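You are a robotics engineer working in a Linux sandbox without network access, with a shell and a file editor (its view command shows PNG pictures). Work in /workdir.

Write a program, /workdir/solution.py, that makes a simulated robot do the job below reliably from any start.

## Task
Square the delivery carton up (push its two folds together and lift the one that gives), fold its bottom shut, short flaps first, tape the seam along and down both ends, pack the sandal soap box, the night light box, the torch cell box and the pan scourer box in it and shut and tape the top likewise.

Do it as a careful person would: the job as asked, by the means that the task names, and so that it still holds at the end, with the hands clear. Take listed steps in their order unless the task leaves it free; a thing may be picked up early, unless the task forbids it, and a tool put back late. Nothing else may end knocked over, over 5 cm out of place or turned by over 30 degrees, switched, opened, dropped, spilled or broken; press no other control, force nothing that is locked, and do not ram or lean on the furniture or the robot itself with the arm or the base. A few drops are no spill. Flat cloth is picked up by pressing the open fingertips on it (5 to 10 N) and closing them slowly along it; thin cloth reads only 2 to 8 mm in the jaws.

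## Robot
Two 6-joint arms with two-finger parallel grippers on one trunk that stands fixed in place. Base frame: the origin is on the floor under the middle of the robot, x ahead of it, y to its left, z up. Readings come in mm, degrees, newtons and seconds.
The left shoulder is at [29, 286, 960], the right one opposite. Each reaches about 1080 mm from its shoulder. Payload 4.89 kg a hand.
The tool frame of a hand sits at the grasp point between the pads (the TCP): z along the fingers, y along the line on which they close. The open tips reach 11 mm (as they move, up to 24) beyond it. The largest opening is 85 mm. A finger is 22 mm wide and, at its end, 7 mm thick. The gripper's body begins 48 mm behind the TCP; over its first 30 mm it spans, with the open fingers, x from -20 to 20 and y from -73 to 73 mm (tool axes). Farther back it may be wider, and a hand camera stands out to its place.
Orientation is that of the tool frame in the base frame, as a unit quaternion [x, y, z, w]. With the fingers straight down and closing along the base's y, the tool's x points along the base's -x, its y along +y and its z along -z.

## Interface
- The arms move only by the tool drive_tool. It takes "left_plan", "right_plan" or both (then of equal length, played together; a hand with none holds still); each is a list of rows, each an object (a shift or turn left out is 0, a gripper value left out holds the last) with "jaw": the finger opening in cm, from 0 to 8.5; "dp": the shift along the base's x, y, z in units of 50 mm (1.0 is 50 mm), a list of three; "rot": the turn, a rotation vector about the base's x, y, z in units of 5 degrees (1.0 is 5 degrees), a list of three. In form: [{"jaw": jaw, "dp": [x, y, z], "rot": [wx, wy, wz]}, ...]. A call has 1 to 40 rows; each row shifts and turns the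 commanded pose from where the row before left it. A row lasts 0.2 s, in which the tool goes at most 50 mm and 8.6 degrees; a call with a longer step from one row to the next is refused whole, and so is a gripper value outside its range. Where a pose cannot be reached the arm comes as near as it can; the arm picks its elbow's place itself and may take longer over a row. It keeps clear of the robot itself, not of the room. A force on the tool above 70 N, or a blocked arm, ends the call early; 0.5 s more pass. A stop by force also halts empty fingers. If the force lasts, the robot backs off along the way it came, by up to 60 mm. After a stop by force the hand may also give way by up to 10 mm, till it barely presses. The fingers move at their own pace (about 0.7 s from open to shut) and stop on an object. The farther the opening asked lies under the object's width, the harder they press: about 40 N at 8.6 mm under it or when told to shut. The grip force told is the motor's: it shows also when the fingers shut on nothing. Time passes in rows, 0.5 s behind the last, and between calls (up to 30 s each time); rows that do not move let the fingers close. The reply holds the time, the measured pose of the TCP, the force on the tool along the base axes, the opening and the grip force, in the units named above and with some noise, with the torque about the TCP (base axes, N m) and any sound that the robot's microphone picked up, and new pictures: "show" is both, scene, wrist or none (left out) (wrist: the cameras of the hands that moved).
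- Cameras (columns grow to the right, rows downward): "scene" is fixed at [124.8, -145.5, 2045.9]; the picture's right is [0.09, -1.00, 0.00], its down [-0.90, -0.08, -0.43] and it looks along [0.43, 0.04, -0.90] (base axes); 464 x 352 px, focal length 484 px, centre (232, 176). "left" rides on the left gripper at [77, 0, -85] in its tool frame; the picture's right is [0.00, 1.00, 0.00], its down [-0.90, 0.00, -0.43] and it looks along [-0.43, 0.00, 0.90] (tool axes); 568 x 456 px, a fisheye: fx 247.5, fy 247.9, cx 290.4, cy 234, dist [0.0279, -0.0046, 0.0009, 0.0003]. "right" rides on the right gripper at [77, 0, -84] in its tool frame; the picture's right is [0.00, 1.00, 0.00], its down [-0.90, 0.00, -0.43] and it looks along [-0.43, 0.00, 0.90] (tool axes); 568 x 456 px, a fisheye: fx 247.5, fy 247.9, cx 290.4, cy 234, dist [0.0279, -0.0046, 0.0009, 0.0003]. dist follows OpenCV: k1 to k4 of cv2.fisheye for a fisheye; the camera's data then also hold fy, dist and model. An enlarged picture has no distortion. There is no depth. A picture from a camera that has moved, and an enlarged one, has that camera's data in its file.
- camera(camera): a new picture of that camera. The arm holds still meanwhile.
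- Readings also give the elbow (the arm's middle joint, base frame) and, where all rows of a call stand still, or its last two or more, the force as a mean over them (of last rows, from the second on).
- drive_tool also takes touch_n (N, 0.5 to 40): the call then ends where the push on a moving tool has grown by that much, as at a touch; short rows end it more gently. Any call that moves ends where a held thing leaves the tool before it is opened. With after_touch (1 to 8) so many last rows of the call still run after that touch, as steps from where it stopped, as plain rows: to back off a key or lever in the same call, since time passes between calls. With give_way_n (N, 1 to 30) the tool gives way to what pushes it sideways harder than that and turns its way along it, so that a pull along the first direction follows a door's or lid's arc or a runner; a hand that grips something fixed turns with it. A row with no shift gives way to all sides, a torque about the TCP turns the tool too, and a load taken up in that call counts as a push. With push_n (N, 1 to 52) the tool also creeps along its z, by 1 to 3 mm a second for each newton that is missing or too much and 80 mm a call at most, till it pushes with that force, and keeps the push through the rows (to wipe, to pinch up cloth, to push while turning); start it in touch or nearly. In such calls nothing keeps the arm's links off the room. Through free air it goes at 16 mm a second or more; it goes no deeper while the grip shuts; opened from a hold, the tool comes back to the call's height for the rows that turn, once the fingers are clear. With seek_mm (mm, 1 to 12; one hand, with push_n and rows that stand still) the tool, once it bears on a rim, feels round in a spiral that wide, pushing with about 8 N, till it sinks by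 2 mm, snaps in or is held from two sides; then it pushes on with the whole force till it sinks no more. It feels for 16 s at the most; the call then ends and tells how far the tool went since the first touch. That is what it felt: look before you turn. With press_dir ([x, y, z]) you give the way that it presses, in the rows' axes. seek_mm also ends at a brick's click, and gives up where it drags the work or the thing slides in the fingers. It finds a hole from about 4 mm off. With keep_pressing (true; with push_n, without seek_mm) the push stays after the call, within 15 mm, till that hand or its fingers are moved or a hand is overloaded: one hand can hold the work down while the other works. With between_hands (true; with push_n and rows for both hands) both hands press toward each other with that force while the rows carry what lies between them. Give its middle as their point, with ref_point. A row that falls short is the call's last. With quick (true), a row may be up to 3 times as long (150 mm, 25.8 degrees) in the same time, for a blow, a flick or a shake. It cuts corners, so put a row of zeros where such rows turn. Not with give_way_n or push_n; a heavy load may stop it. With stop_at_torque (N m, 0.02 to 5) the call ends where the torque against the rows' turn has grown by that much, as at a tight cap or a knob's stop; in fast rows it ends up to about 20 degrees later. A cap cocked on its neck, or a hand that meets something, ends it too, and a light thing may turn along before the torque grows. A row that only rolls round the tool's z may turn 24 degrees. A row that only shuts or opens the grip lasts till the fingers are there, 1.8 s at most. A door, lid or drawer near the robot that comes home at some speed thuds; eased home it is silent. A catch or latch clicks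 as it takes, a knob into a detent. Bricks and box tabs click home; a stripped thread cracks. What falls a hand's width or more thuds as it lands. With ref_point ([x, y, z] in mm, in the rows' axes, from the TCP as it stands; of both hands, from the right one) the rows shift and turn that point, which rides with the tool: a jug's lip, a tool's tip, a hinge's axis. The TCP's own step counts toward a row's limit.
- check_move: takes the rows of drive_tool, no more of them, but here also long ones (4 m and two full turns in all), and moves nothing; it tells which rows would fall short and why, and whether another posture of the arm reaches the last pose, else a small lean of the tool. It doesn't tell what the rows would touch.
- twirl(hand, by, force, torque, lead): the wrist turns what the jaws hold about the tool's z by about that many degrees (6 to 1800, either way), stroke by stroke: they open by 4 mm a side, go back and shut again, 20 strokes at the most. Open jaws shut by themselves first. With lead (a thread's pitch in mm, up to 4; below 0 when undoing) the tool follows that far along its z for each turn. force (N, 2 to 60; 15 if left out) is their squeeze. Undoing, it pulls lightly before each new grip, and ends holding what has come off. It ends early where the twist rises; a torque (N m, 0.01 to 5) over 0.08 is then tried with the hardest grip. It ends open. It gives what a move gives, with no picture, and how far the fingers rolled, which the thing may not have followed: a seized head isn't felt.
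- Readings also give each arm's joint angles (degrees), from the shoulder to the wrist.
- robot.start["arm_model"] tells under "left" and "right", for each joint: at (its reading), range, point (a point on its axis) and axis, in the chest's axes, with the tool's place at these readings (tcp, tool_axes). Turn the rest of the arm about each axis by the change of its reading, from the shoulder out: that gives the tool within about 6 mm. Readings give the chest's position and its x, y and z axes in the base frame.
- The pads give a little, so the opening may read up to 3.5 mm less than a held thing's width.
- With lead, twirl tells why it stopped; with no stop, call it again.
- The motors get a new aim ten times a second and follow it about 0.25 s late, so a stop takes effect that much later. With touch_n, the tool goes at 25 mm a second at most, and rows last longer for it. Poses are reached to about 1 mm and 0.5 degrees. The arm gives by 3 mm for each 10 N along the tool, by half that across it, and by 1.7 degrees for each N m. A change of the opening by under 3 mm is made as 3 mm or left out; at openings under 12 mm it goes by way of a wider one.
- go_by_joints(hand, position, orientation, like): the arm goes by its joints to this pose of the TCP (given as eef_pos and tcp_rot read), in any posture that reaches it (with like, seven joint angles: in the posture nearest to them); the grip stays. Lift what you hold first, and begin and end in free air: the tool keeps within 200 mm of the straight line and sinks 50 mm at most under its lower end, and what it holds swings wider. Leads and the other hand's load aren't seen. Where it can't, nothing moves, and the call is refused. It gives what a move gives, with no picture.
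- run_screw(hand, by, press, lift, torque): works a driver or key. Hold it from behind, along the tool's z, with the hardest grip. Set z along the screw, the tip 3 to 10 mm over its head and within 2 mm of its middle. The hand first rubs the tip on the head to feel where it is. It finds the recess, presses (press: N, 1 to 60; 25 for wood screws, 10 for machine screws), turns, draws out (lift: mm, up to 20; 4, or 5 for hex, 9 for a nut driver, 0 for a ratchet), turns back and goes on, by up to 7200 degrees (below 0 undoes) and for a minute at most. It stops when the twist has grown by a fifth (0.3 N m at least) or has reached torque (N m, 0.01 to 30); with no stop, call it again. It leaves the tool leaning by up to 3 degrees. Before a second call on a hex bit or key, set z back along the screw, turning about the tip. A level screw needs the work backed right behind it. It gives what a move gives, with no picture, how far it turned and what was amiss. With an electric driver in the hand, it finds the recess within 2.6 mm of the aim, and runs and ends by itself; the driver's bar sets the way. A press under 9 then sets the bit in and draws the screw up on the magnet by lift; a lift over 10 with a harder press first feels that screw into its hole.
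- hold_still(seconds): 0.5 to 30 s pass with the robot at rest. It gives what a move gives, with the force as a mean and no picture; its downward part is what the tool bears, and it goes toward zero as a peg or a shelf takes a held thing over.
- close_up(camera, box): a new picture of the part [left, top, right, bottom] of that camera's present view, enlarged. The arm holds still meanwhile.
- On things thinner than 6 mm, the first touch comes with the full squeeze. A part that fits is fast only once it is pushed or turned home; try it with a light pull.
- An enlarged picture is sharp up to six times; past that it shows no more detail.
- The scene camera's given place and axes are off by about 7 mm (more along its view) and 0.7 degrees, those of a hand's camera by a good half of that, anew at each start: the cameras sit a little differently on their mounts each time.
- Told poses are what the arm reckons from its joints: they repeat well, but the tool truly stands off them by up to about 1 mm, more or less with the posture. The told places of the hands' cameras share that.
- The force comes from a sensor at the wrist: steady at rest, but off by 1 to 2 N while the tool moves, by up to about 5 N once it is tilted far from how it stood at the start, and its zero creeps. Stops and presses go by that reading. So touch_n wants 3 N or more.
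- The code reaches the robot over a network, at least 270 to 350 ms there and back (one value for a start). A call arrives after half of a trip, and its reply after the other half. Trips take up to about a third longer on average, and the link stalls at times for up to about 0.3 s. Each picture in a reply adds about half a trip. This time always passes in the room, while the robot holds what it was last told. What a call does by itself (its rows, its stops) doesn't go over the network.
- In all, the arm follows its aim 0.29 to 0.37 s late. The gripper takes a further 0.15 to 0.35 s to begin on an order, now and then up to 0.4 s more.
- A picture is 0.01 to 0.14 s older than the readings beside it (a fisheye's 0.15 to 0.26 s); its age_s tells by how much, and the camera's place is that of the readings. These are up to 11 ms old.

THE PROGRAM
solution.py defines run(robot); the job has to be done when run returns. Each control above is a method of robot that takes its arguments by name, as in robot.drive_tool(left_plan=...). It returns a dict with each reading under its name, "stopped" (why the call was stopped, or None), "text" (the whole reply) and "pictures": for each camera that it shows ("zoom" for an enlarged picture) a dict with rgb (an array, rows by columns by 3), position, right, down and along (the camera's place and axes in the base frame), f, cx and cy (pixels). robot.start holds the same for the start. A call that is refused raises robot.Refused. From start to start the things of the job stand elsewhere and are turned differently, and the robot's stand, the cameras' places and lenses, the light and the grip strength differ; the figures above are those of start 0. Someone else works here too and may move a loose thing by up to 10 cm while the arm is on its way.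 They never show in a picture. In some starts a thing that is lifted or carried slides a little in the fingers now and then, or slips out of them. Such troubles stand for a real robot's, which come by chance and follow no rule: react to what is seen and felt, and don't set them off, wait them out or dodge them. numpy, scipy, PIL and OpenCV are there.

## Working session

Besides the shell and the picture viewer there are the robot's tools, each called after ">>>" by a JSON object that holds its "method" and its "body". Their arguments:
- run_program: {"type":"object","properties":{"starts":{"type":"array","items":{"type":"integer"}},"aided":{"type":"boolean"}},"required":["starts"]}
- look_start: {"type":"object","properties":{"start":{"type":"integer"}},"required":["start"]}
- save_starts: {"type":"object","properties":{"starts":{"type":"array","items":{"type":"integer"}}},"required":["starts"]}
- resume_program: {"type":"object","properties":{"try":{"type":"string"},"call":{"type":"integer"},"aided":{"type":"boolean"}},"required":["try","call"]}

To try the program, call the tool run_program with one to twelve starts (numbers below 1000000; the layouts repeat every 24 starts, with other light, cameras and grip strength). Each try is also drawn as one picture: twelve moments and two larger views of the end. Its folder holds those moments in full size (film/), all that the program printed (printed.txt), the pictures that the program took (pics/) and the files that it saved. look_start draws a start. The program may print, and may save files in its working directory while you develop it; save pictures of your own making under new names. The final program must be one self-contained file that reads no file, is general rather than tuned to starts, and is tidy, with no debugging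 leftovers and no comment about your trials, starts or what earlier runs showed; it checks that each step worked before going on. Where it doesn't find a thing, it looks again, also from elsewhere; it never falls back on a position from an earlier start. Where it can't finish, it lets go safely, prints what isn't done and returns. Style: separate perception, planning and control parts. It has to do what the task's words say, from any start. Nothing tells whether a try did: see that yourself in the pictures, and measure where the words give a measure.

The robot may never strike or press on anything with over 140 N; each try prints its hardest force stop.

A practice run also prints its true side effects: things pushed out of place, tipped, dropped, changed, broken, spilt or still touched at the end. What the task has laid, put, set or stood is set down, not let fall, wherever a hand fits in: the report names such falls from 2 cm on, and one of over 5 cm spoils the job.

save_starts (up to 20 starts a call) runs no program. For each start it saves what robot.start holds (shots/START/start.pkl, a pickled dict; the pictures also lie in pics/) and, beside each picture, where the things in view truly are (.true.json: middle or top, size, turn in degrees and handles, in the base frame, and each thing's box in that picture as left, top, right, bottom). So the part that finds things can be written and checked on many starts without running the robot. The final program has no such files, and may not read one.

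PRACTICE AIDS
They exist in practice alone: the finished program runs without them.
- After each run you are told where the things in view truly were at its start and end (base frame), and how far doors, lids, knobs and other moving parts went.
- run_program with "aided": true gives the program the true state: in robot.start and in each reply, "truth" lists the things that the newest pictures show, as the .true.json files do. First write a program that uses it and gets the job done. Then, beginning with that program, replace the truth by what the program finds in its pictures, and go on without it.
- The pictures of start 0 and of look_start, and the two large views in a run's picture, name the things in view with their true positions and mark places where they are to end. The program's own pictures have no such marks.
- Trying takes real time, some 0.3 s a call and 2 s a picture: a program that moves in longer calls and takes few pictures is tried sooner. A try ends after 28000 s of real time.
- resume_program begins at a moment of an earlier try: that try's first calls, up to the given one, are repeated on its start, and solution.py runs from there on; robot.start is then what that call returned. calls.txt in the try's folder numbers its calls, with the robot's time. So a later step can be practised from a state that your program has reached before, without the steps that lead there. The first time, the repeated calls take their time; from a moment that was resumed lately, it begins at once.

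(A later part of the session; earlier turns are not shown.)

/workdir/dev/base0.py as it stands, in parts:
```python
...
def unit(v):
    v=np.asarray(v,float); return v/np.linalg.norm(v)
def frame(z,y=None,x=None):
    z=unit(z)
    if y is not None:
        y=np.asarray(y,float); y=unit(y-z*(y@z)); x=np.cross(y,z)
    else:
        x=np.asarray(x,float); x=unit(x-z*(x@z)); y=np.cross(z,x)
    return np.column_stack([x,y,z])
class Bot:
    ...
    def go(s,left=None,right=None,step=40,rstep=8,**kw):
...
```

```bash
cd /workdir; ls -R runs/004_start1 | head -80; cat runs/004_start1/calls.txt; head -c 5000 runs/004_start1/printed.txt
```

```text
runs/004_start1:
calls.txt
film
film.png
pics
printed.txt
solution.py

runs/004_start1/film:
00_0s.png
01_0s.png
02_3s.png
03_3s.png
04_8s.png
05_8s.png
06_15s.png
07_15s.png
08_21s.png
09_21s.png
10_22s.png
11_22s.png

runs/004_start1/pics:
000_left.json
000_left.png
000_right.json
000_right.png
000_scene.json
000_scene.png
001_left.json
001_left.png
001_right.json
001_right.png
001_scene.json
001_scene.png
002_zoom.json
002_zoom.png
003_zoom.json
003_zoom.png
004_right.json
004_right.png
005_zoom.json
005_zoom.png
007_right.json
007_right.png
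008_right.json
008_right.png
009_right.json
009_right.png
011_zoom.json
011_zoom.png
012_right.json
012_right.png
013_zoom.json
013_zoom.png
014_right.json
014_right.png
1 2.8 s drive_tool
2 3.8 s close_up
3 4.3 s close_up
4 7.5 s drive_tool
5 8.1 s close_up
6 9.6 s drive_tool
7 12.7 s drive_tool
8 14.7 s drive_tool
9 15.3 s close_up
10 17.4 s drive_tool
11 18.0 s close_up
12 21.1 s drive_tool
time_s: 2.8
left_eef_pos: [499.6, 420.5, 1099.6]
left_tcp_rot: [0.0, 1.0, 0.0, 0.0]
left_ft_force: [-0.3, -0.2, -0.1]
left_moment: [0.03, -0.05, -0.02]
left_width: 85.3
left_finger_force: 0.0
left_joint angles: [-17.8, -9.6, 0.0, 105.1, 95.4, 90.0, -17.8]
left_elbow: [-5.9, 392.1, 1379.1]
right_eef_pos: [399.6, -598.5, 1099.9]
right_tcp_rot: [0.0, 1.0, 0.002, 0.002]
right_ft_force: [0.6, 0.8, -0.4]
right_moment: [-0.1, 0.09, -0.01]
right_width: 85.3
right_finger_force: 0.1
right_joint angles: [-48.4, -18.2, 0.0, 111.4, 93.3, 89.7, -48.3]
right_elbow: [-23.0, -315.8, 1364.0]
left joints allow a turn about the tool's z of: [150.0, -190.0]
right joints allow a turn about the tool's z of: [220.0, -120.0]
chest position: [-0.2, -0.2, 960.0]
chest axes: [[1.0, -0.0001, 0.0], [0.0001, 1.0, 0.0], [0.0, 0.0, 1.0]]
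dict_keys(['stopped', 'text', 'time_s', 'left_eef_pos', 'left_tcp_rot', 'left_ft_force', 'left_moment', 'left_width', 'left_finger_force', 'left_joint angles', 'left_elbow', 'right_eef_pos', 'right_tcp_rot', 'right_ft_force', 'right_moment', 'right_width', 'right_finger_force', 'right_joint angles', 'right_elbow', "left joints allow a turn about the tool's z of", "right joints allow a turn about the tool's z of", 'chest position', 'chest axes', 'truth', 'pictures'])
{'name': 'delivery carton', 'centre': [514.0, -161.0, 742.0], 'size': [220.0, 101.0, 4.0], 'yaw': -90.0, 'tilt': 0, 'foot_top_z': [740.0, 743.0]}
{'name': 'sandal soap box', 'centre': [696.0, 161.0, 760.0], 'size': [85.0, 52.0, 32.0], 'yaw': 111.0, 'tilt': 0, 'foot_top_z': [744.0, 776.0]}
{'name': 'delivery carton inside', 'top': [469.0, -161.0, 818.0], 'size': [208.0, 138.0], 'yaw': -90.0}
{'name': 'night light box', 'centre': [624.0, 129.0, 762.0], 'size': [118.0, 42.0, 36.0], 'yaw': 106.0, 'tilt': 0, 'foot_top_z': [744.0, 780.0]}
{'name': 'torch cell box', 'centre': [547.0, 112.0, 758.0], 'size': [104.0, 52.0, 28.0], 'yaw': 110.0, 'tilt': 0, 'foot_top_z': [744.0, 772.0]}
{'name': 'pan scourer box', 'centre': [476.0, 80.0, 763.0], 'size': [95.0, 50.0, 38.0], 'yaw': 105.0, 'tilt': 0, 'foot_top_z': [744.0, 782.0]}
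{'name': 'red tape gun', 'centre': [490.0, -603.0, 769.0], 'size': [307.0, 125.0, 58.0], 'yaw': 25.0, 'tilt': 0, 'foot_top_z': [740.0, 798.0], 'handles': [[412.0, -658.0, 769.0]]}
time_s: 7.5
left_eef_pos: [499.5, 420.3, 1099.8]
left_tcp_rot: [0.0, 1.0, 0.0, 0.0]
left_ft_force: [-0.2, -0.2, -0.4]
left_moment: [0.03, -0.01, 0.01]
left_width: 85.3
left_finger_force: 0.0
left_joint angles: [-17.8, -9.6, 0.0, 105.1, 95.4, 90.0, -17.8]
left_elbow: [-5.9, 392.1, 1379.1]
right_eef_pos: [599.3, -278.0, 1000.4]
right_tcp_rot: [0.003, 0.967, -0.002, 0.254]
right_ft_force: [0.4, -0.3, 0.6]
right_moment: [0.04, 0.09, 0.02]
right_width: 85.3
right_finger_force: 0.1
right_joint angles: [1.3, 1.9, 0.0, 122.7, 154.0, 90.9, 1.4]
right_elbow: [73.9, -412.9, 1385.1]
right joints allow a turn about the tool's z of: [170.0, -170.0]
chest position: [-0.3, -0.2, 960.0]
chest axes: [[1.0, 0.0001, 0.0001], [-0.0001, 1.0, 0.0], [-0.0001, 0.0, 1.0]]
time_s: 14.7
left_eef_pos: [499.6, 420.4, 1099.7]
left_tcp_rot: [0.0, 1.0, 0.0, 0.0]
left_ft_force: [0.3, 0.2, -0.1]
left_moment: [-0.02, 0.04, 0.0]
left_width: 85.3
left_finger_force: 0.0
left_joint angles: [-17.8, -9.6, 0.0, 105.1, 95.4, 90.0, -17.8]
left_elbow: [-5.9, 391.9, 1379.1]
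right_eef_pos: [480.2, -602.2, 880.3]
right_tcp_rot: [-0.001, 0.975, -0.003, -0.223]
right_ft_force: [-0.3, 0.5, 0.9]
right_moment: [-0.06, -0.11, 0.03]
right_width: 85.3
right_finger_force: 0.0
right_joint angles: [-32.9, 17.7, 0.0, 108.2, 104.0, 104.0, -30.3]
right_elbow: [172.0, -484.0, 1365.0]
right joints allow a turn about the tool's z of: [200.0, -140.0]
chest position: [-0.3, -0.1, 960.0]
chest axes: [[1.0, 0.0, 0.0001], [0.0, 1.0, -0.0001], [-0.0001, 0.0001, 1.0]]
time_s: 21.1
left_eef_pos: [499.7, 420.2, 1099.6]
left_tcp_rot: [0.0, 1.0, 0.0, -0.001]
left_ft_force: [0.0, -0.3, 0.0]
left_moment: [0.04, 0.01, 0.0]
left_width: 85.3
left_finger_force: 0.0
left_joint angles: [-17.8, -9.6, 0.0, 105.1, 95.4, 90.0, -17.8]
left_elbow: [-5.9, 391.9, 1379.1]
right_eef_pos: [519.7, -220.1, 950.4]
right_tcp_rot: [-0.002, 0.976, -0.004, -0.219]
right_ft_force: [0.3, 0.0, 0.3]
right_moment: [-0.02, 0.0, 0.0]
right_width: 85.3
right_finger_force: 0.1
right_joint angles: [6.8, 18.0, 0.0, 94.9, 87.7, 87.7, 6.1]
right_elbow: [190.0, -397.0, 1364.0]
right joints allow a turn about the tool's z of: [170.0, -180.0]
chest position: [-0.1, -0.3, 960.0]
chest axes: [[1.0, 0.0, -0.0001], [0.0, 1.0, 0.0001], [0.0001, -0.0001, 1.0]]
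```

View /workdir/runs/004_start1/film.png

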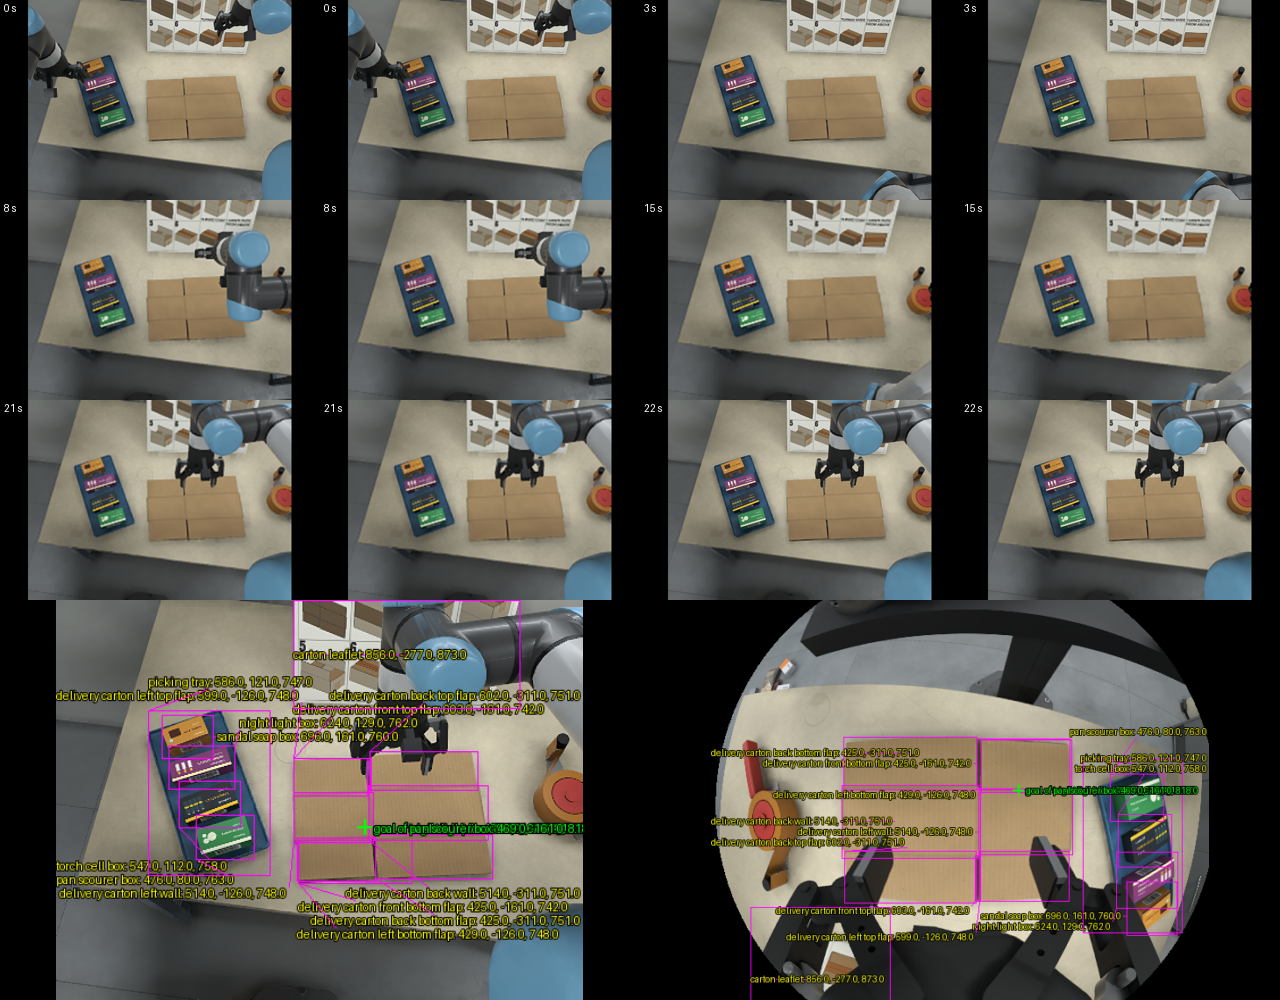

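```bash
cd /workdir; cat > dev/mont.py <<'EOF'
import sys,cv2,numpy as np,os
def mont(files,out,cols=3,h=456,labels=True):
    ims=[]
    for f in files:
        rot=f.endswith('@'); f=f.rstrip('@')
        im=cv2.imread(f)
        if rot: im=im[::-1,::-1].copy()
        s=h/im.shape[0]; im=cv2.resize(im,None,fx=s,fy=s,interpolation=cv2.INTER_CUBIC if s>1 else cv2.INTER_AREA)
        if labels: cv2.putText(im,os.path.basename(f)[:-4],(3,14),0,0.45,(0,255,255),1)
        ims.append(im)
    w=max(i.shape[1] for i in ims)
    ims=[np.pad(i,((0,h-i.shape[0]),(0,w-i.shape[1]),(0,0))) for i in ims]
    while len(ims)%cols: ims.append(np.zeros_like(ims[0]))
    cv2.imwrite(out,np.vstack([np.hstack(ims[i:i+cols]) for i in range(0,len(ims),cols)]))
if __name__=='__main__':
    mont(sys.argv[3:],'/workdir/tmp/m.png',int(sys.argv[1]),int(sys.argv[2]))
EOF
P=runs/004_start1/pics; python3 -c "
import cv2
for f in ['002','003','005','011','013']: print(cv2.imread('$P/'+f+'_zoom.png').shape)"; python3 dev/mont.py 3 500 $P/002_zoom.png $P/005_zoom.png@ $P/007_right.png@ $P/009_right.png@ $P/011_zoom.png@ $P/013_zoom.png@
```

```text
(352, 464, 3)
(352, 464, 3)
(568, 568, 3)
(568, 568, 3)
(568, 568, 3)
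```

View /workdir/tmp/m.png

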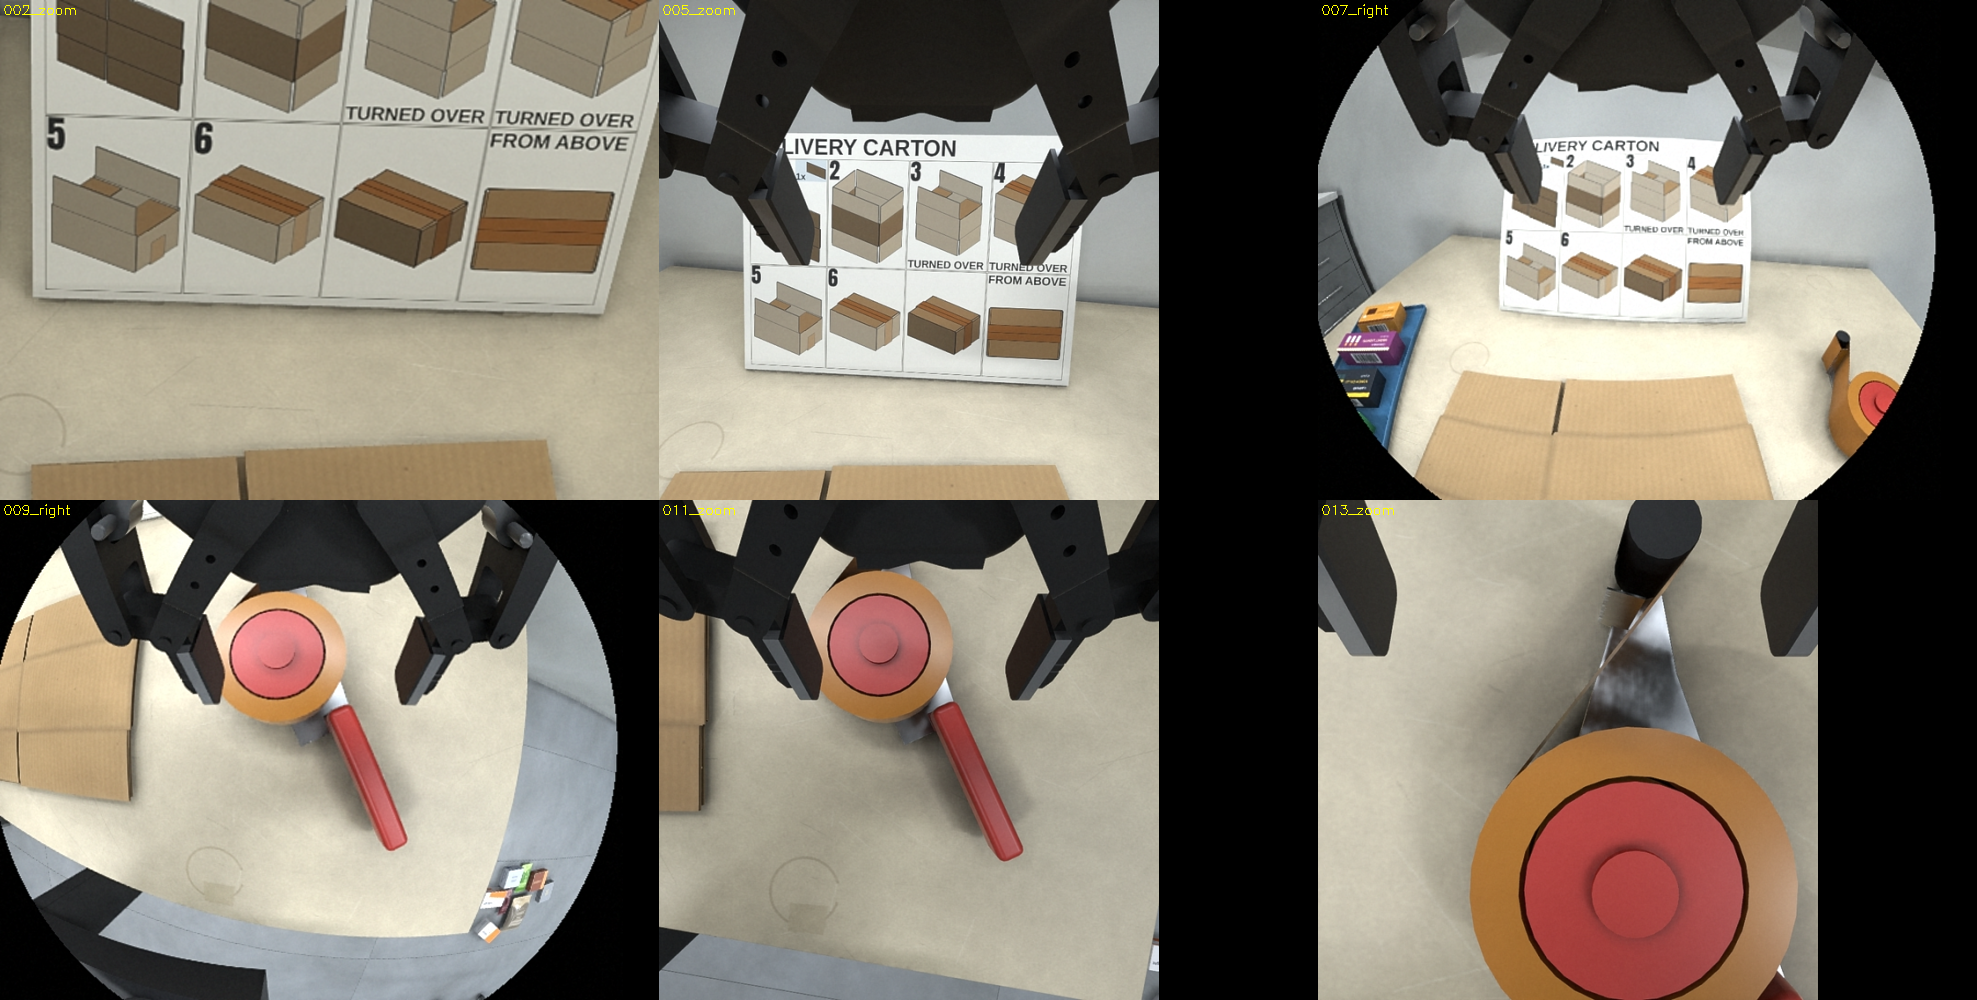

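```bash
cd /workdir; cat runs/004_start1/pics/013_zoom.json; echo
cat > dev/e1.py <<'EOF'
def view(b,h,target,d,dist,x,half=70):
    R=frame(d,x=x); cam=np.array(target,float)-unit(d)*dist
    p=cam-R@np.array([77,0,-85.])
    b.go(**{h:[(p,R)]})
    b.r.close_up(camera=h,box=[290-half,124-half,290+half,124+half])
def run(robot):
    b=Bot(robot)
    r=b.go(left=[([500,420,1100],None)],right=[([450,-600,1050],None)])
    view(b,'right',[490,-603,770],[0,0,-1],330,[-1,0,0],110)
    view(b,'right',[610,-560,770],[0,0,-1],190,[-1,0,0],60)
    view(b,'right',[610,-560,770],[0,0,-1],130,[-1,0,0],60)
    view(b,'right',[450,-620,770],[0,0,-1],220,[-1,0,0],100)
    view(b,'right',[600,-560,770],[0,-0.8,-0.6],200,[0,0,1],60)
    view(b,'right',[600,-560,770],[0.3,-0.8,-0.4],180,[0,0,1],60)
    view(b,'right',[500,-600,770],[0.3,-0.8,-0.4],300,[0,0,1],100)
    b.go(right=[([500,-600,1000],frame([0,0,-1],y=[0,1,0]))])
    view(b,'right',[600,-560,770],[0,0.8,-0.6],200,[0,0,1],60)
    view(b,'right',[500,-600,770],[-0.1,0.8,-0.45],300,[0,0,1],100)
    b.go(right=[([500,-500,1000],frame([0,0,-1],y=[0,1,0]))])
    view(b,'right',[860,-280,900],[0.8,0,-0.5],330,[0,0,1],120)
EOF
cat dev/base0.py dev/e1.py > solution.py
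```

```text
{"position": [566.7, -560.3, 968.5], "right": [0.004, 1.0, -0.0002], "down": [1.0, -0.004, 0.002], "along": [0.002, -0.0002, -1.0], "f": 628.5, "cx": 285.1, "cy": 296.3, "age_s": 0.21}
```

>>> {"method": "run_program", "body": {"starts": [1]}}

```text
start 1: the program ran to its end; ended at 43 s after 23 calls; force stops 0; side effects: none; picture: runs/005_start1/film.png
truly, at the start (base frame, mm): delivery carton middle [514.0, -161.0, 742.0], turned -90.0 degrees; sandal soap box middle [696.0, 161.0, 760.0], turned 111.0 degrees; delivery carton inside top [469.0, -161.0, 818.0], turned -90.0 degrees; night light box middle [624.0, 129.0, 762.0], turned 106.0 degrees; torch cell box middle [547.0, 112.0, 758.0], turned 110.0 degrees; pan scourer box middle [476.0, 80.0, 763.0], turned 105.0 degrees; picking tray middle [586.0, 121.0, 747.0], turned 108.0 degrees; delivery carton back top flap middle [602.0, -311.0, 751.0], turned to 0.0 degrees (shut 90.0, open 0.0); carton leaflet middle [856.0, -277.0, 873.0], turned -94.0 degrees; delivery carton back wall middle [514.0, -311.0, 751.0], turned to 178.0 degrees (shut 90.0, open 0.0); delivery carton front top flap middle [603.0, -161.0, 742.0], turned to 0.0 degrees (shut 90.0, open 0.0); delivery carton left top flap middle [599.0, -126.0, 748.0], turned to 0.0 degrees (shut 90.0, open 0.0); delivery carton back bottom flap middle [425.0, -311.0, 751.0], turned to 0.0 degrees (shut 90.0, open 0.0); delivery carton left wall middle [514.0, -126.0, 748.0], turned to 2.0 degrees (shut 90.0, open 0.0); red tape gun middle [490.0, -603.0, 769.0], turned 25.0 degrees; delivery carton front bottom flap middle [425.0, -161.0, 742.0], turned to 0.0 degrees (shut 90.0, open 0.0)
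truly, at the end (base frame, mm): delivery carton middle [515.0, -160.0, 742.0], turned -91.0 degrees; sandal soap box middle [696.0, 161.0, 760.0], turned 111.0 degrees; delivery carton inside top [470.0, -160.0, 818.0], turned -91.0 degrees; night light box middle [624.0, 129.0, 762.0], turned 106.0 degrees; torch cell box middle [547.0, 112.0, 758.0], turned 110.0 degrees; pan scourer box middle [476.0, 80.0, 763.0], turned 105.0 degrees; delivery carton back top flap middle [602.0, -311.0, 751.0], turned to 0.0 degrees (shut 90.0, open 0.0); delivery carton back wall middle [513.0, -310.0, 751.0], turned to 178.0 degrees (shut 90.0, open 0.0); delivery carton front top flap middle [604.0, -162.0, 742.0], turned to 0.0 degrees (shut 90.0, open 0.0); delivery carton left top flap middle [600.0, -126.0, 748.0], turned to 0.0 degrees (shut 90.0, open 0.0); carton leaflet middle [856.0, -277.0, 873.0], turned -94.0 degrees; delivery carton left wall middle [515.0, -125.0, 748.0], turned to 2.0 degrees (shut 90.0, open 0.0); delivery carton back bottom flap middle [424.0, -309.0, 751.0], turned to 0.0 degrees (shut 90.0, open 0.0); delivery carton front bottom flap middle [426.0, -159.0, 742.0], turned to 0.0 degrees (shut 90.0, open 0.0); delivery carton left bottom flap middle [430.0, -124.0, 748.0], turned to 0.0 degrees (shut 90.0, open 0.0); red tape gun middle [490.0, -603.0, 769.0], turned 25.0 degrees
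truly, parts that move: delivery carton back top flap turns from 90 (shut) to 0 (open) degrees: 0 at the start, 0 to 0 on the way, 0 at the end; delivery carton back wall turns from 90 (shut) to 0 (open) degrees: 178 at the start, 178 to 178 on the way, 178 at the end; delivery carton front top flap turns from 90 (shut) to 0 (open) degrees: 0 at the start, 0 to 0 on the way, 0 at the end; delivery carton left top flap turns from 90 (shut) to 0 (open) degrees: 0 at the start, 0 to 0 on the way, 0 at the end; delivery carton back bottom flap turns from 90 (shut) to 0 (open) degrees: 0 at the start, 0 to 0 on the way, 0 at the end; delivery carton left wall turns from 90 (shut) to 0 (open) degrees: 2 at the start, 2 to 2 on the way, 2 at the end; delivery carton front bottom flap turns from 90 (shut) to 0 (open) degrees: 0 at the start, 0 to 0 on the way, 0 at the end; delivery carton right top flap turns from 90 (shut) to 0 (open) degrees: -0 at the start, -0 to -0 on the way, -0 at the end
```

```bash
cd /workdir; P=runs/005_start1/pics; ls $P/*zoom.png; python3 dev/mont.py 4 480 $(ls $P/*zoom.png | head -8)
```

```text
runs/005_start1/pics/003_zoom.png
runs/005_start1/pics/006_zoom.png
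runs/005_start1/pics/008_zoom.png
runs/005_start1/pics/011_zoom.png
runs/005_start1/pics/013_zoom.png
runs/005_start1/pics/016_zoom.png
runs/005_start1/pics/018_zoom.png
runs/005_start1/pics/022_zoom.png
runs/005_start1/pics/025_zoom.png
runs/005_start1/pics/029_zoom.png
```

View /workdir/tmp/m.png

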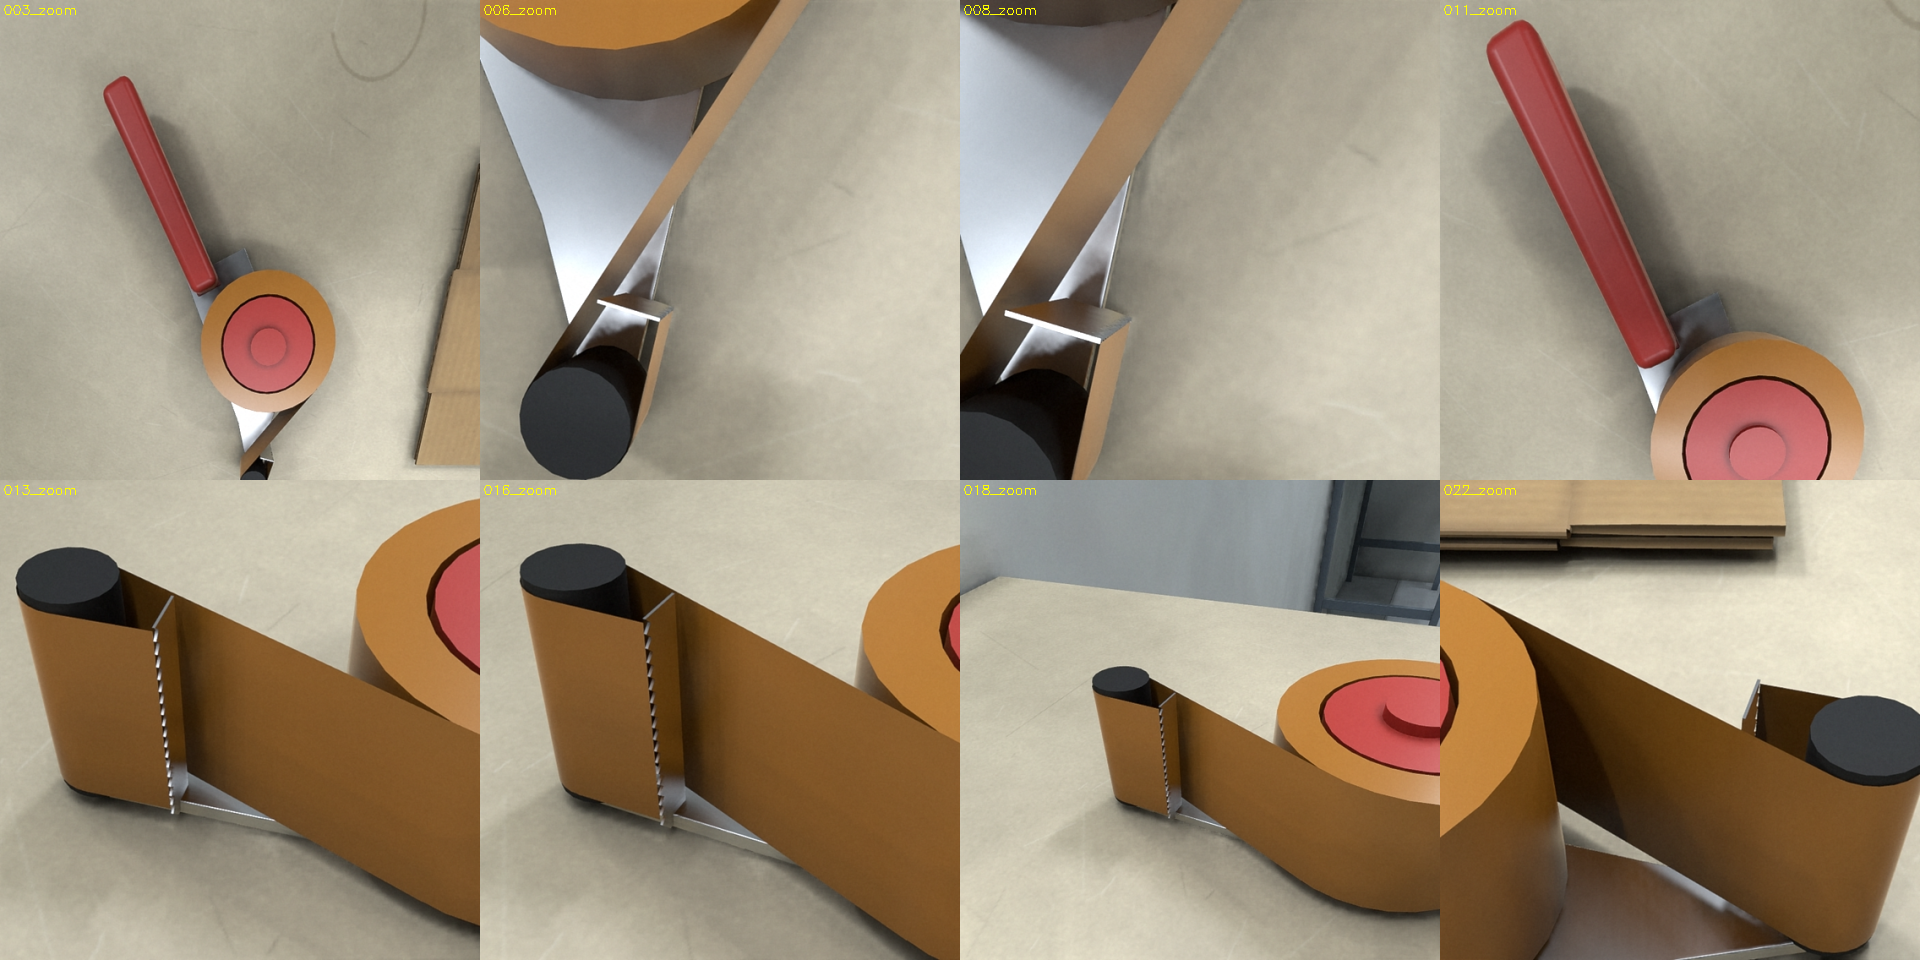

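```bash
cd /workdir; cat > dev/cam.py <<'EOF'
import json,cv2,numpy as np
class Cam:
    def __init__(s,d):
        s.p=np.array(d['position'],float); s.R=np.array([d['right'],d['down'],d['along']],float)
        s.f=d['f']; s.fy=d.get('fy',d['f']); s.cx=d['cx']; s.cy=d['cy']; s.k=d.get('dist') if d.get('model')=='fisheye' else None
        s.rgb=d.get('rgb')
    def proj(s,P):
        c=(np.asarray(P,float)-s.p)@s.R.T
        if s.k is None:
            z=np.maximum(c[...,2],1e-6); return np.stack([s.cx+s.f*c[...,0]/z,s.cy+s.fy*c[...,1]/z],-1)
        r=np.hypot(c[...,0],c[...,1])+1e-9; t=np.arctan2(r,c[...,2]); k=s.k
        td=t*(1+k[0]*t**2+k[1]*t**4+k[2]*t**6+k[3]*t**8)
        return np.stack([s.cx+s.f*td*c[...,0]/r,s.cy+s.fy*td*c[...,1]/r],-1)
    def ray(s,uv):
        uv=np.asarray(uv,float); x=(uv[...,0]-s.cx)/s.f; y=(uv[...,1]-s.cy)/s.fy
        if s.k is None: c=np.stack([x,y,np.ones_like(x)],-1)
        else:
            td=np.hypot(x,y)+1e-9; t=td.copy(); k=s.k
            for _ in range(8): t=td/(1+k[0]*t**2+k[1]*t**4+k[2]*t**6+k[3]*t**8)
            c=np.stack([np.sin(t)*x/td,np.sin(t)*y/td,np.cos(t)],-1)
        c=c/np.linalg.norm(c,axis=-1,keepdims=True)
        return c@s.R
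    def onz(s,uv,z):
        d=s.ray(uv); return s.p+d*((z-s.p[2])/d[...,2])[...,None]
    def ortho(s,o,ex,ey,w,h,res):
        u,v=np.meshgrid(np.arange(w)*res,np.arange(h)*res)
        P=np.array(o)+u[...,None]*np.array(ex)+v[...,None]*np.array(ey)
        m=s.proj(P).astype(np.float32)
        return cv2.remap(s.rgb,m[...,0],m[...,1],cv2.INTER_LINEAR)
def load(f):
    f=f[:-4] if f.endswith('.png') else f
    d=json.load(open(f+'.json')); d['rgb']=cv2.imread(f+'.png')[...,::-1].copy(); return Cam(d)
def tri(obs):
    A=np.zeros((3,3)); b=np.zeros(3)
    for c,uv in obs:
        d=c.ray(uv); M=np.eye(3)-np.outer(d,d); A+=M; b+=M@c.p
    X=np.linalg.solve(A,b); return X,[np.round(c.proj(X)-uv,1).tolist() for c,uv in obs]
EOF
cat > tmp/a.py <<'EOF'
import sys; sys.path.insert(0,'dev')
from cam import *
np.set_printoptions(precision=1,suppress=True)
P='runs/005_start1/pics/'
C={k:load(P+k+'_zoom') for k in ['003','006','008','011','013','016','018','022','025']}
off={'003':(0,0),'006':(480,0),'008':(960,0),'011':(1440,0),'013':(0,480),'016':(480,480),'018':(960,480),'022':(1440,480)}
def o(k,x,y): return C[k],(np.array([x,y])-off[k])*568/480
print('roller top',tri([o('006',576,423),o('013',67,575),o('016',573,566),o('018',1120,677),o('022',1868,735)]))
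print('blade tip top',tri([o('006',660,318),o('008',1101,341),o('013',154,630),o('016',644,622),o('022',1759,681)]))
print('blade root top',tri([o('006',598,300),o('008',1005,313),o('013',173,596),o('016',674,593)]))
print('blade tip bot',tri([o('006',674,310),o('008',1131,320),o('013',174,813),o('016',663,825)]))
print('hub',tri([o('003',268,346),o('011',1758,453),o('018',1432,710)]))
print('handle end',tri([o('003',115,86),o('011',1507,35)]))
print('handle front',tri([o('003',206,287),o('011',1656,355)]))
ims=[]
for k,z in [('003',793),('011',785),('006',796)]:
    im=C[k].ortho([330,-720,z],[1,0,0],[0,1,0],700,460,0.5)[::-1].copy()
    for x in range(0,700,100): cv2.line(im,(x+40,0),(x+40,460),(0,0,255),1); cv2.putText(im,str(350+x//2),(x+42,12),0,0.4,(0,0,0))
    for y in range(40,460,100): cv2.line(im,(0,459-y),(700,459-y),(0,0,255),1); cv2.putText(im,str(-720+y//2),(2,457-y),0,0.4,(0,0,0))
    ims.append(im)
ims.append(cv2.resize(C['025'].rgb,(700,700))[120:580])
cv2.imwrite('tmp/m.png',np.vstack([np.hstack(ims[:2]),np.hstack(ims[2:])])[...,::-1])
EOF
python3 tmp/a.py
```

```text
roller top (array([ 639.9, -588.6,  793.6]), [[15.8, 2.1], [10.2, -1.5], [10.2, -1.3], [6.7, 0.7], [35.5, 0.6]])
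blade tip top (array([ 619.3, -571.9,  791.8]), [[7.7, 0.3], [11.9, -0.8], [11.6, -5.0], [15.2, -5.1], [27.7, 9.0]])
blade root top (array([ 617.2, -585.4,  790.9]), [[1.5, 7.7], [3.2, 11.0], [4.6, -1.0], [8.0, 0.6]])
blade tip bot (array([ 620.7, -573.1,  741.2]), [[0.2, 3.0], [2.0, 6.8], [1.9, -0.4], [5.5, 0.2]])
hub (array([ 520. , -582.2,  792.6]), [[-0.4, 0.5], [-0.7, 2.4], [4.0, 2.2]])
handle end (array([ 371.7, -678.2,  798.7]), [[0.8, -1.4], [-1.4, 2.6]])
handle front (array([ 477.2, -632.9,  754.7]), [[-0.9, 0.1], [1.4, -0.1]])
```

View /workdir/tmp/m.png

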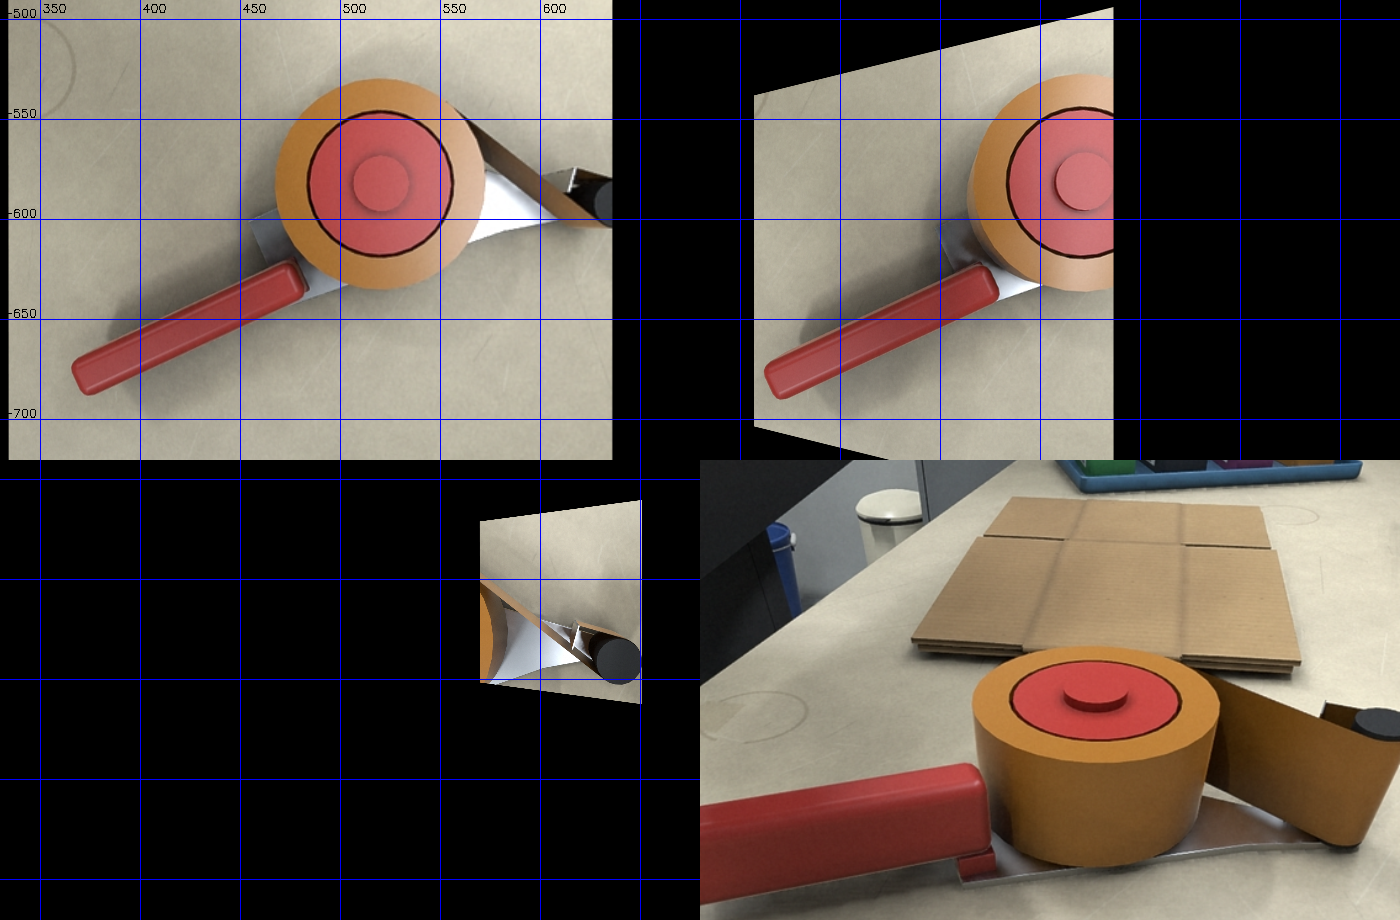

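View /workdir/runs/005_start1/pics/029_zoom.png

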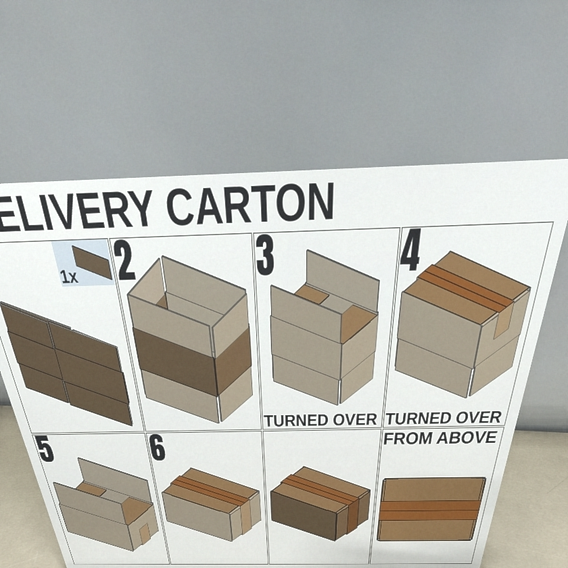

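```bash
cd /workdir
cat > dev/base0.py <<'EOF'
import math, json, pickle
import numpy as np, cv2
from scipy.spatial.transform import Rotation as Rot
np.set_printoptions(precision=1,suppress=True,linewidth=200)
X,Y,Z=np.eye(3)
def unit(v):
    v=np.asarray(v,float); return v/np.linalg.norm(v)
def sind(a): return math.sin(math.radians(a))
def cosd(a): return math.cos(math.radians(a))
def turn(axis,deg): return Rot.from_rotvec(unit(axis)*math.radians(deg)).as_matrix()
def frame(z,y=None,x=None):
    z=unit(z)
    if y is not None:
        y=np.asarray(y,float); y=unit(y-z*(y@z)); x=np.cross(y,z)
    else:
        x=np.asarray(x,float); x=unit(x-z*(x@z)); y=np.cross(z,x)
    return np.column_stack([x,y,z])
class Bot:
    def __init__(s,robot):
        s.r=robot; s.last=robot.start; s.cmd={}; s.T={}
        s.sync()
    def sync(s,hands=('left','right')):
        for h in hands: s.cmd[h]=s.pose(h)
    def pose(s,h):
        return np.array(s.last[h+'_eef_pos'],float), Rot.from_quat(s.last[h+'_tcp_rot']).as_matrix()
    def F(s,h): return np.array(s.last[h+'_ft_force'])
    def go(s,left=None,right=None,step=40,rstep=8,**kw):
        """way points (p,R,jaw) ; lists of both hands run together"""
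        W={h:w for h,w in (('left',left),('right',right)) if w}
        n=max(len(w) for w in W.values()); pl={h:[] for h in W}
        for i in range(n):
            seg={};k=1
            for h,w in W.items():
                p,R=s.cmd[h]; wp=w[i] if i<len(w) else (None,None)
                q=p if wp[0] is None else np.asarray(wp[0],float); Q=R if wp[1] is None else wp[1]
                rv=np.degrees(Rot.from_matrix(Q@R.T).as_rotvec())
                k=max(k,math.ceil(np.linalg.norm(q-p)/step-1e-6),math.ceil(np.linalg.norm(rv)/rstep-1e-6))
                seg[h]=(q-p,rv,wp[2] if len(wp)>2 else None); s.cmd[h]=(q,Q)
            for h,(d,rv,j) in seg.items():
                row={'dp':[float(v) for v in d/k/50],'rot':[float(v) for v in rv/k/5]}
                if j is not None: row['jaw']=j/10
                pl[h]+=[row]*k
        n=len(next(iter(pl.values())))
        for i in range(0,n,40):
            s.last=s.r.drive_tool(**{h+'_plan':v[i:i+40] for h,v in pl.items()},**kw)
            if s.last['stopped']:
                print('STOP',s.last['stopped']); s.sync(list(W)); break
        for t in s.last.get('truth') or []: s.T[t['name'].replace('delivery carton ','')]=t
        return s.last
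    def rep(s,tag='',truth=False):
        o=f"{tag} t={s.last['time_s']}"
        for h in ('left','right'):
            p,R=s.pose(h); e=np.degrees(Rot.from_matrix(R@s.cmd[h][1].T).magnitude())
            o+=f" | {h[0]} p{p} e{p-s.cmd[h][0]} {e:.1f} F{s.F(h)} w{s.last[h+'_width']}"
        extra=[k for k in s.last if not k.startswith(('left','right','chest')) and k not in('stopped','text','time_s','truth','pictures')]
        for k in extra: o+=f' {k}={s.last[k]}'
        print(o)
        if truth:
            o='    '
            for t in s.last.get('truth') or []:
                n=t['name']
                if n=='delivery carton': o+=f"C{t['centre']} yaw{t['yaw']} tilt{t['tilt']} "
                elif 'now' in t: o+=''.join(w[0] for w in n.split()[2:])+f"={t['now']:.0f} "
            print(o)
    def look(s,tag='',cam='scene'):
        s.last=s.r.camera(camera=cam) if False else s.r.drive_tool(left_plan=[{'dp':[0,0,0]}],show='scene') 
        s.rep(tag,True)
EOF
cat > dev/e2.py <<'EOF'
def run(robot):
    b=Bot(robot)
    o=np.array([514,-161,740.]); u=-Y; v=X
    P=lambda a,c,h: o+a*u+c*v+h*Z
    # left: tilted outward 35 deg, camera on the outer side
    RL=frame(u*sind(35)-Z*cosd(35),x=-u)
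    RR=frame(-Z,x=u)
    tipL=lambda p: p-RL[:,2]*15
    b.go(left=[(P(-150,0,150),RL,60)],right=[(P(290,0,150),RR,60)])
    b.rep('above')
    b.go(right=[(P(290,0,40),RR)])
    b.go(right=[(P(290,0,5),RR)],touch_n=5); b.rep('touch table')
    print(b.last['text'])
    b.go(right=[(b.cmd['right'][0]-Z*4,RR)]); b.rep('press 4')
    b.go(right=[(None,None)]*3); b.rep('zero rows')
    b.go(right=[(None,None)]*3); b.rep('zero rows')
    b.go(right=[(b.cmd['right'][0]+Z*4,RR)]); b.rep('up 4')
    b.go(right=[(b.cmd['right'][0]+Z*3,RR)]); b.rep('up 3')
    b.go(left=[(P(-135,0,50),RL)])
    b.go(left=[(P(-135,0,5),RL)],touch_n=5); b.rep('left touch table')
    b.go(left=[(b.cmd['left'][0]+Z*2.5,RL)]); b.rep('up')
    b.go(left=[(b.cmd['left'][0]+u*6,RL)]); b.rep('in')
    b.go(right=[(b.cmd['right'][0]-u*50,RR)],touch_n=8,show='both'); b.rep('squeeze',True)
    p0=b.cmd['right'][0].copy()
    for th in [6,12,20,30,45,60,75,90]:
        p=p0+u*(150*(cosd(th)-1)-1)+Z*150*(sind(th)-sind(2))
        if th>20: p-=Z*min(15,(th-20)/2)
        b.go(right=[(p,RR)],step=8,show='scene'); b.rep(f'th{th}',True)
    b.go(right=[(b.cmd['right'][0]+u*30,RR)],step=8,show='both'); b.rep('back30',True)
    b.go(right=[(b.cmd['right'][0]+u*50,RR)],step=8,show='both'); b.rep('back80',True)
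EOF
cat dev/base0.py dev/e2.py > solution.py
```

```text
(no output)
```

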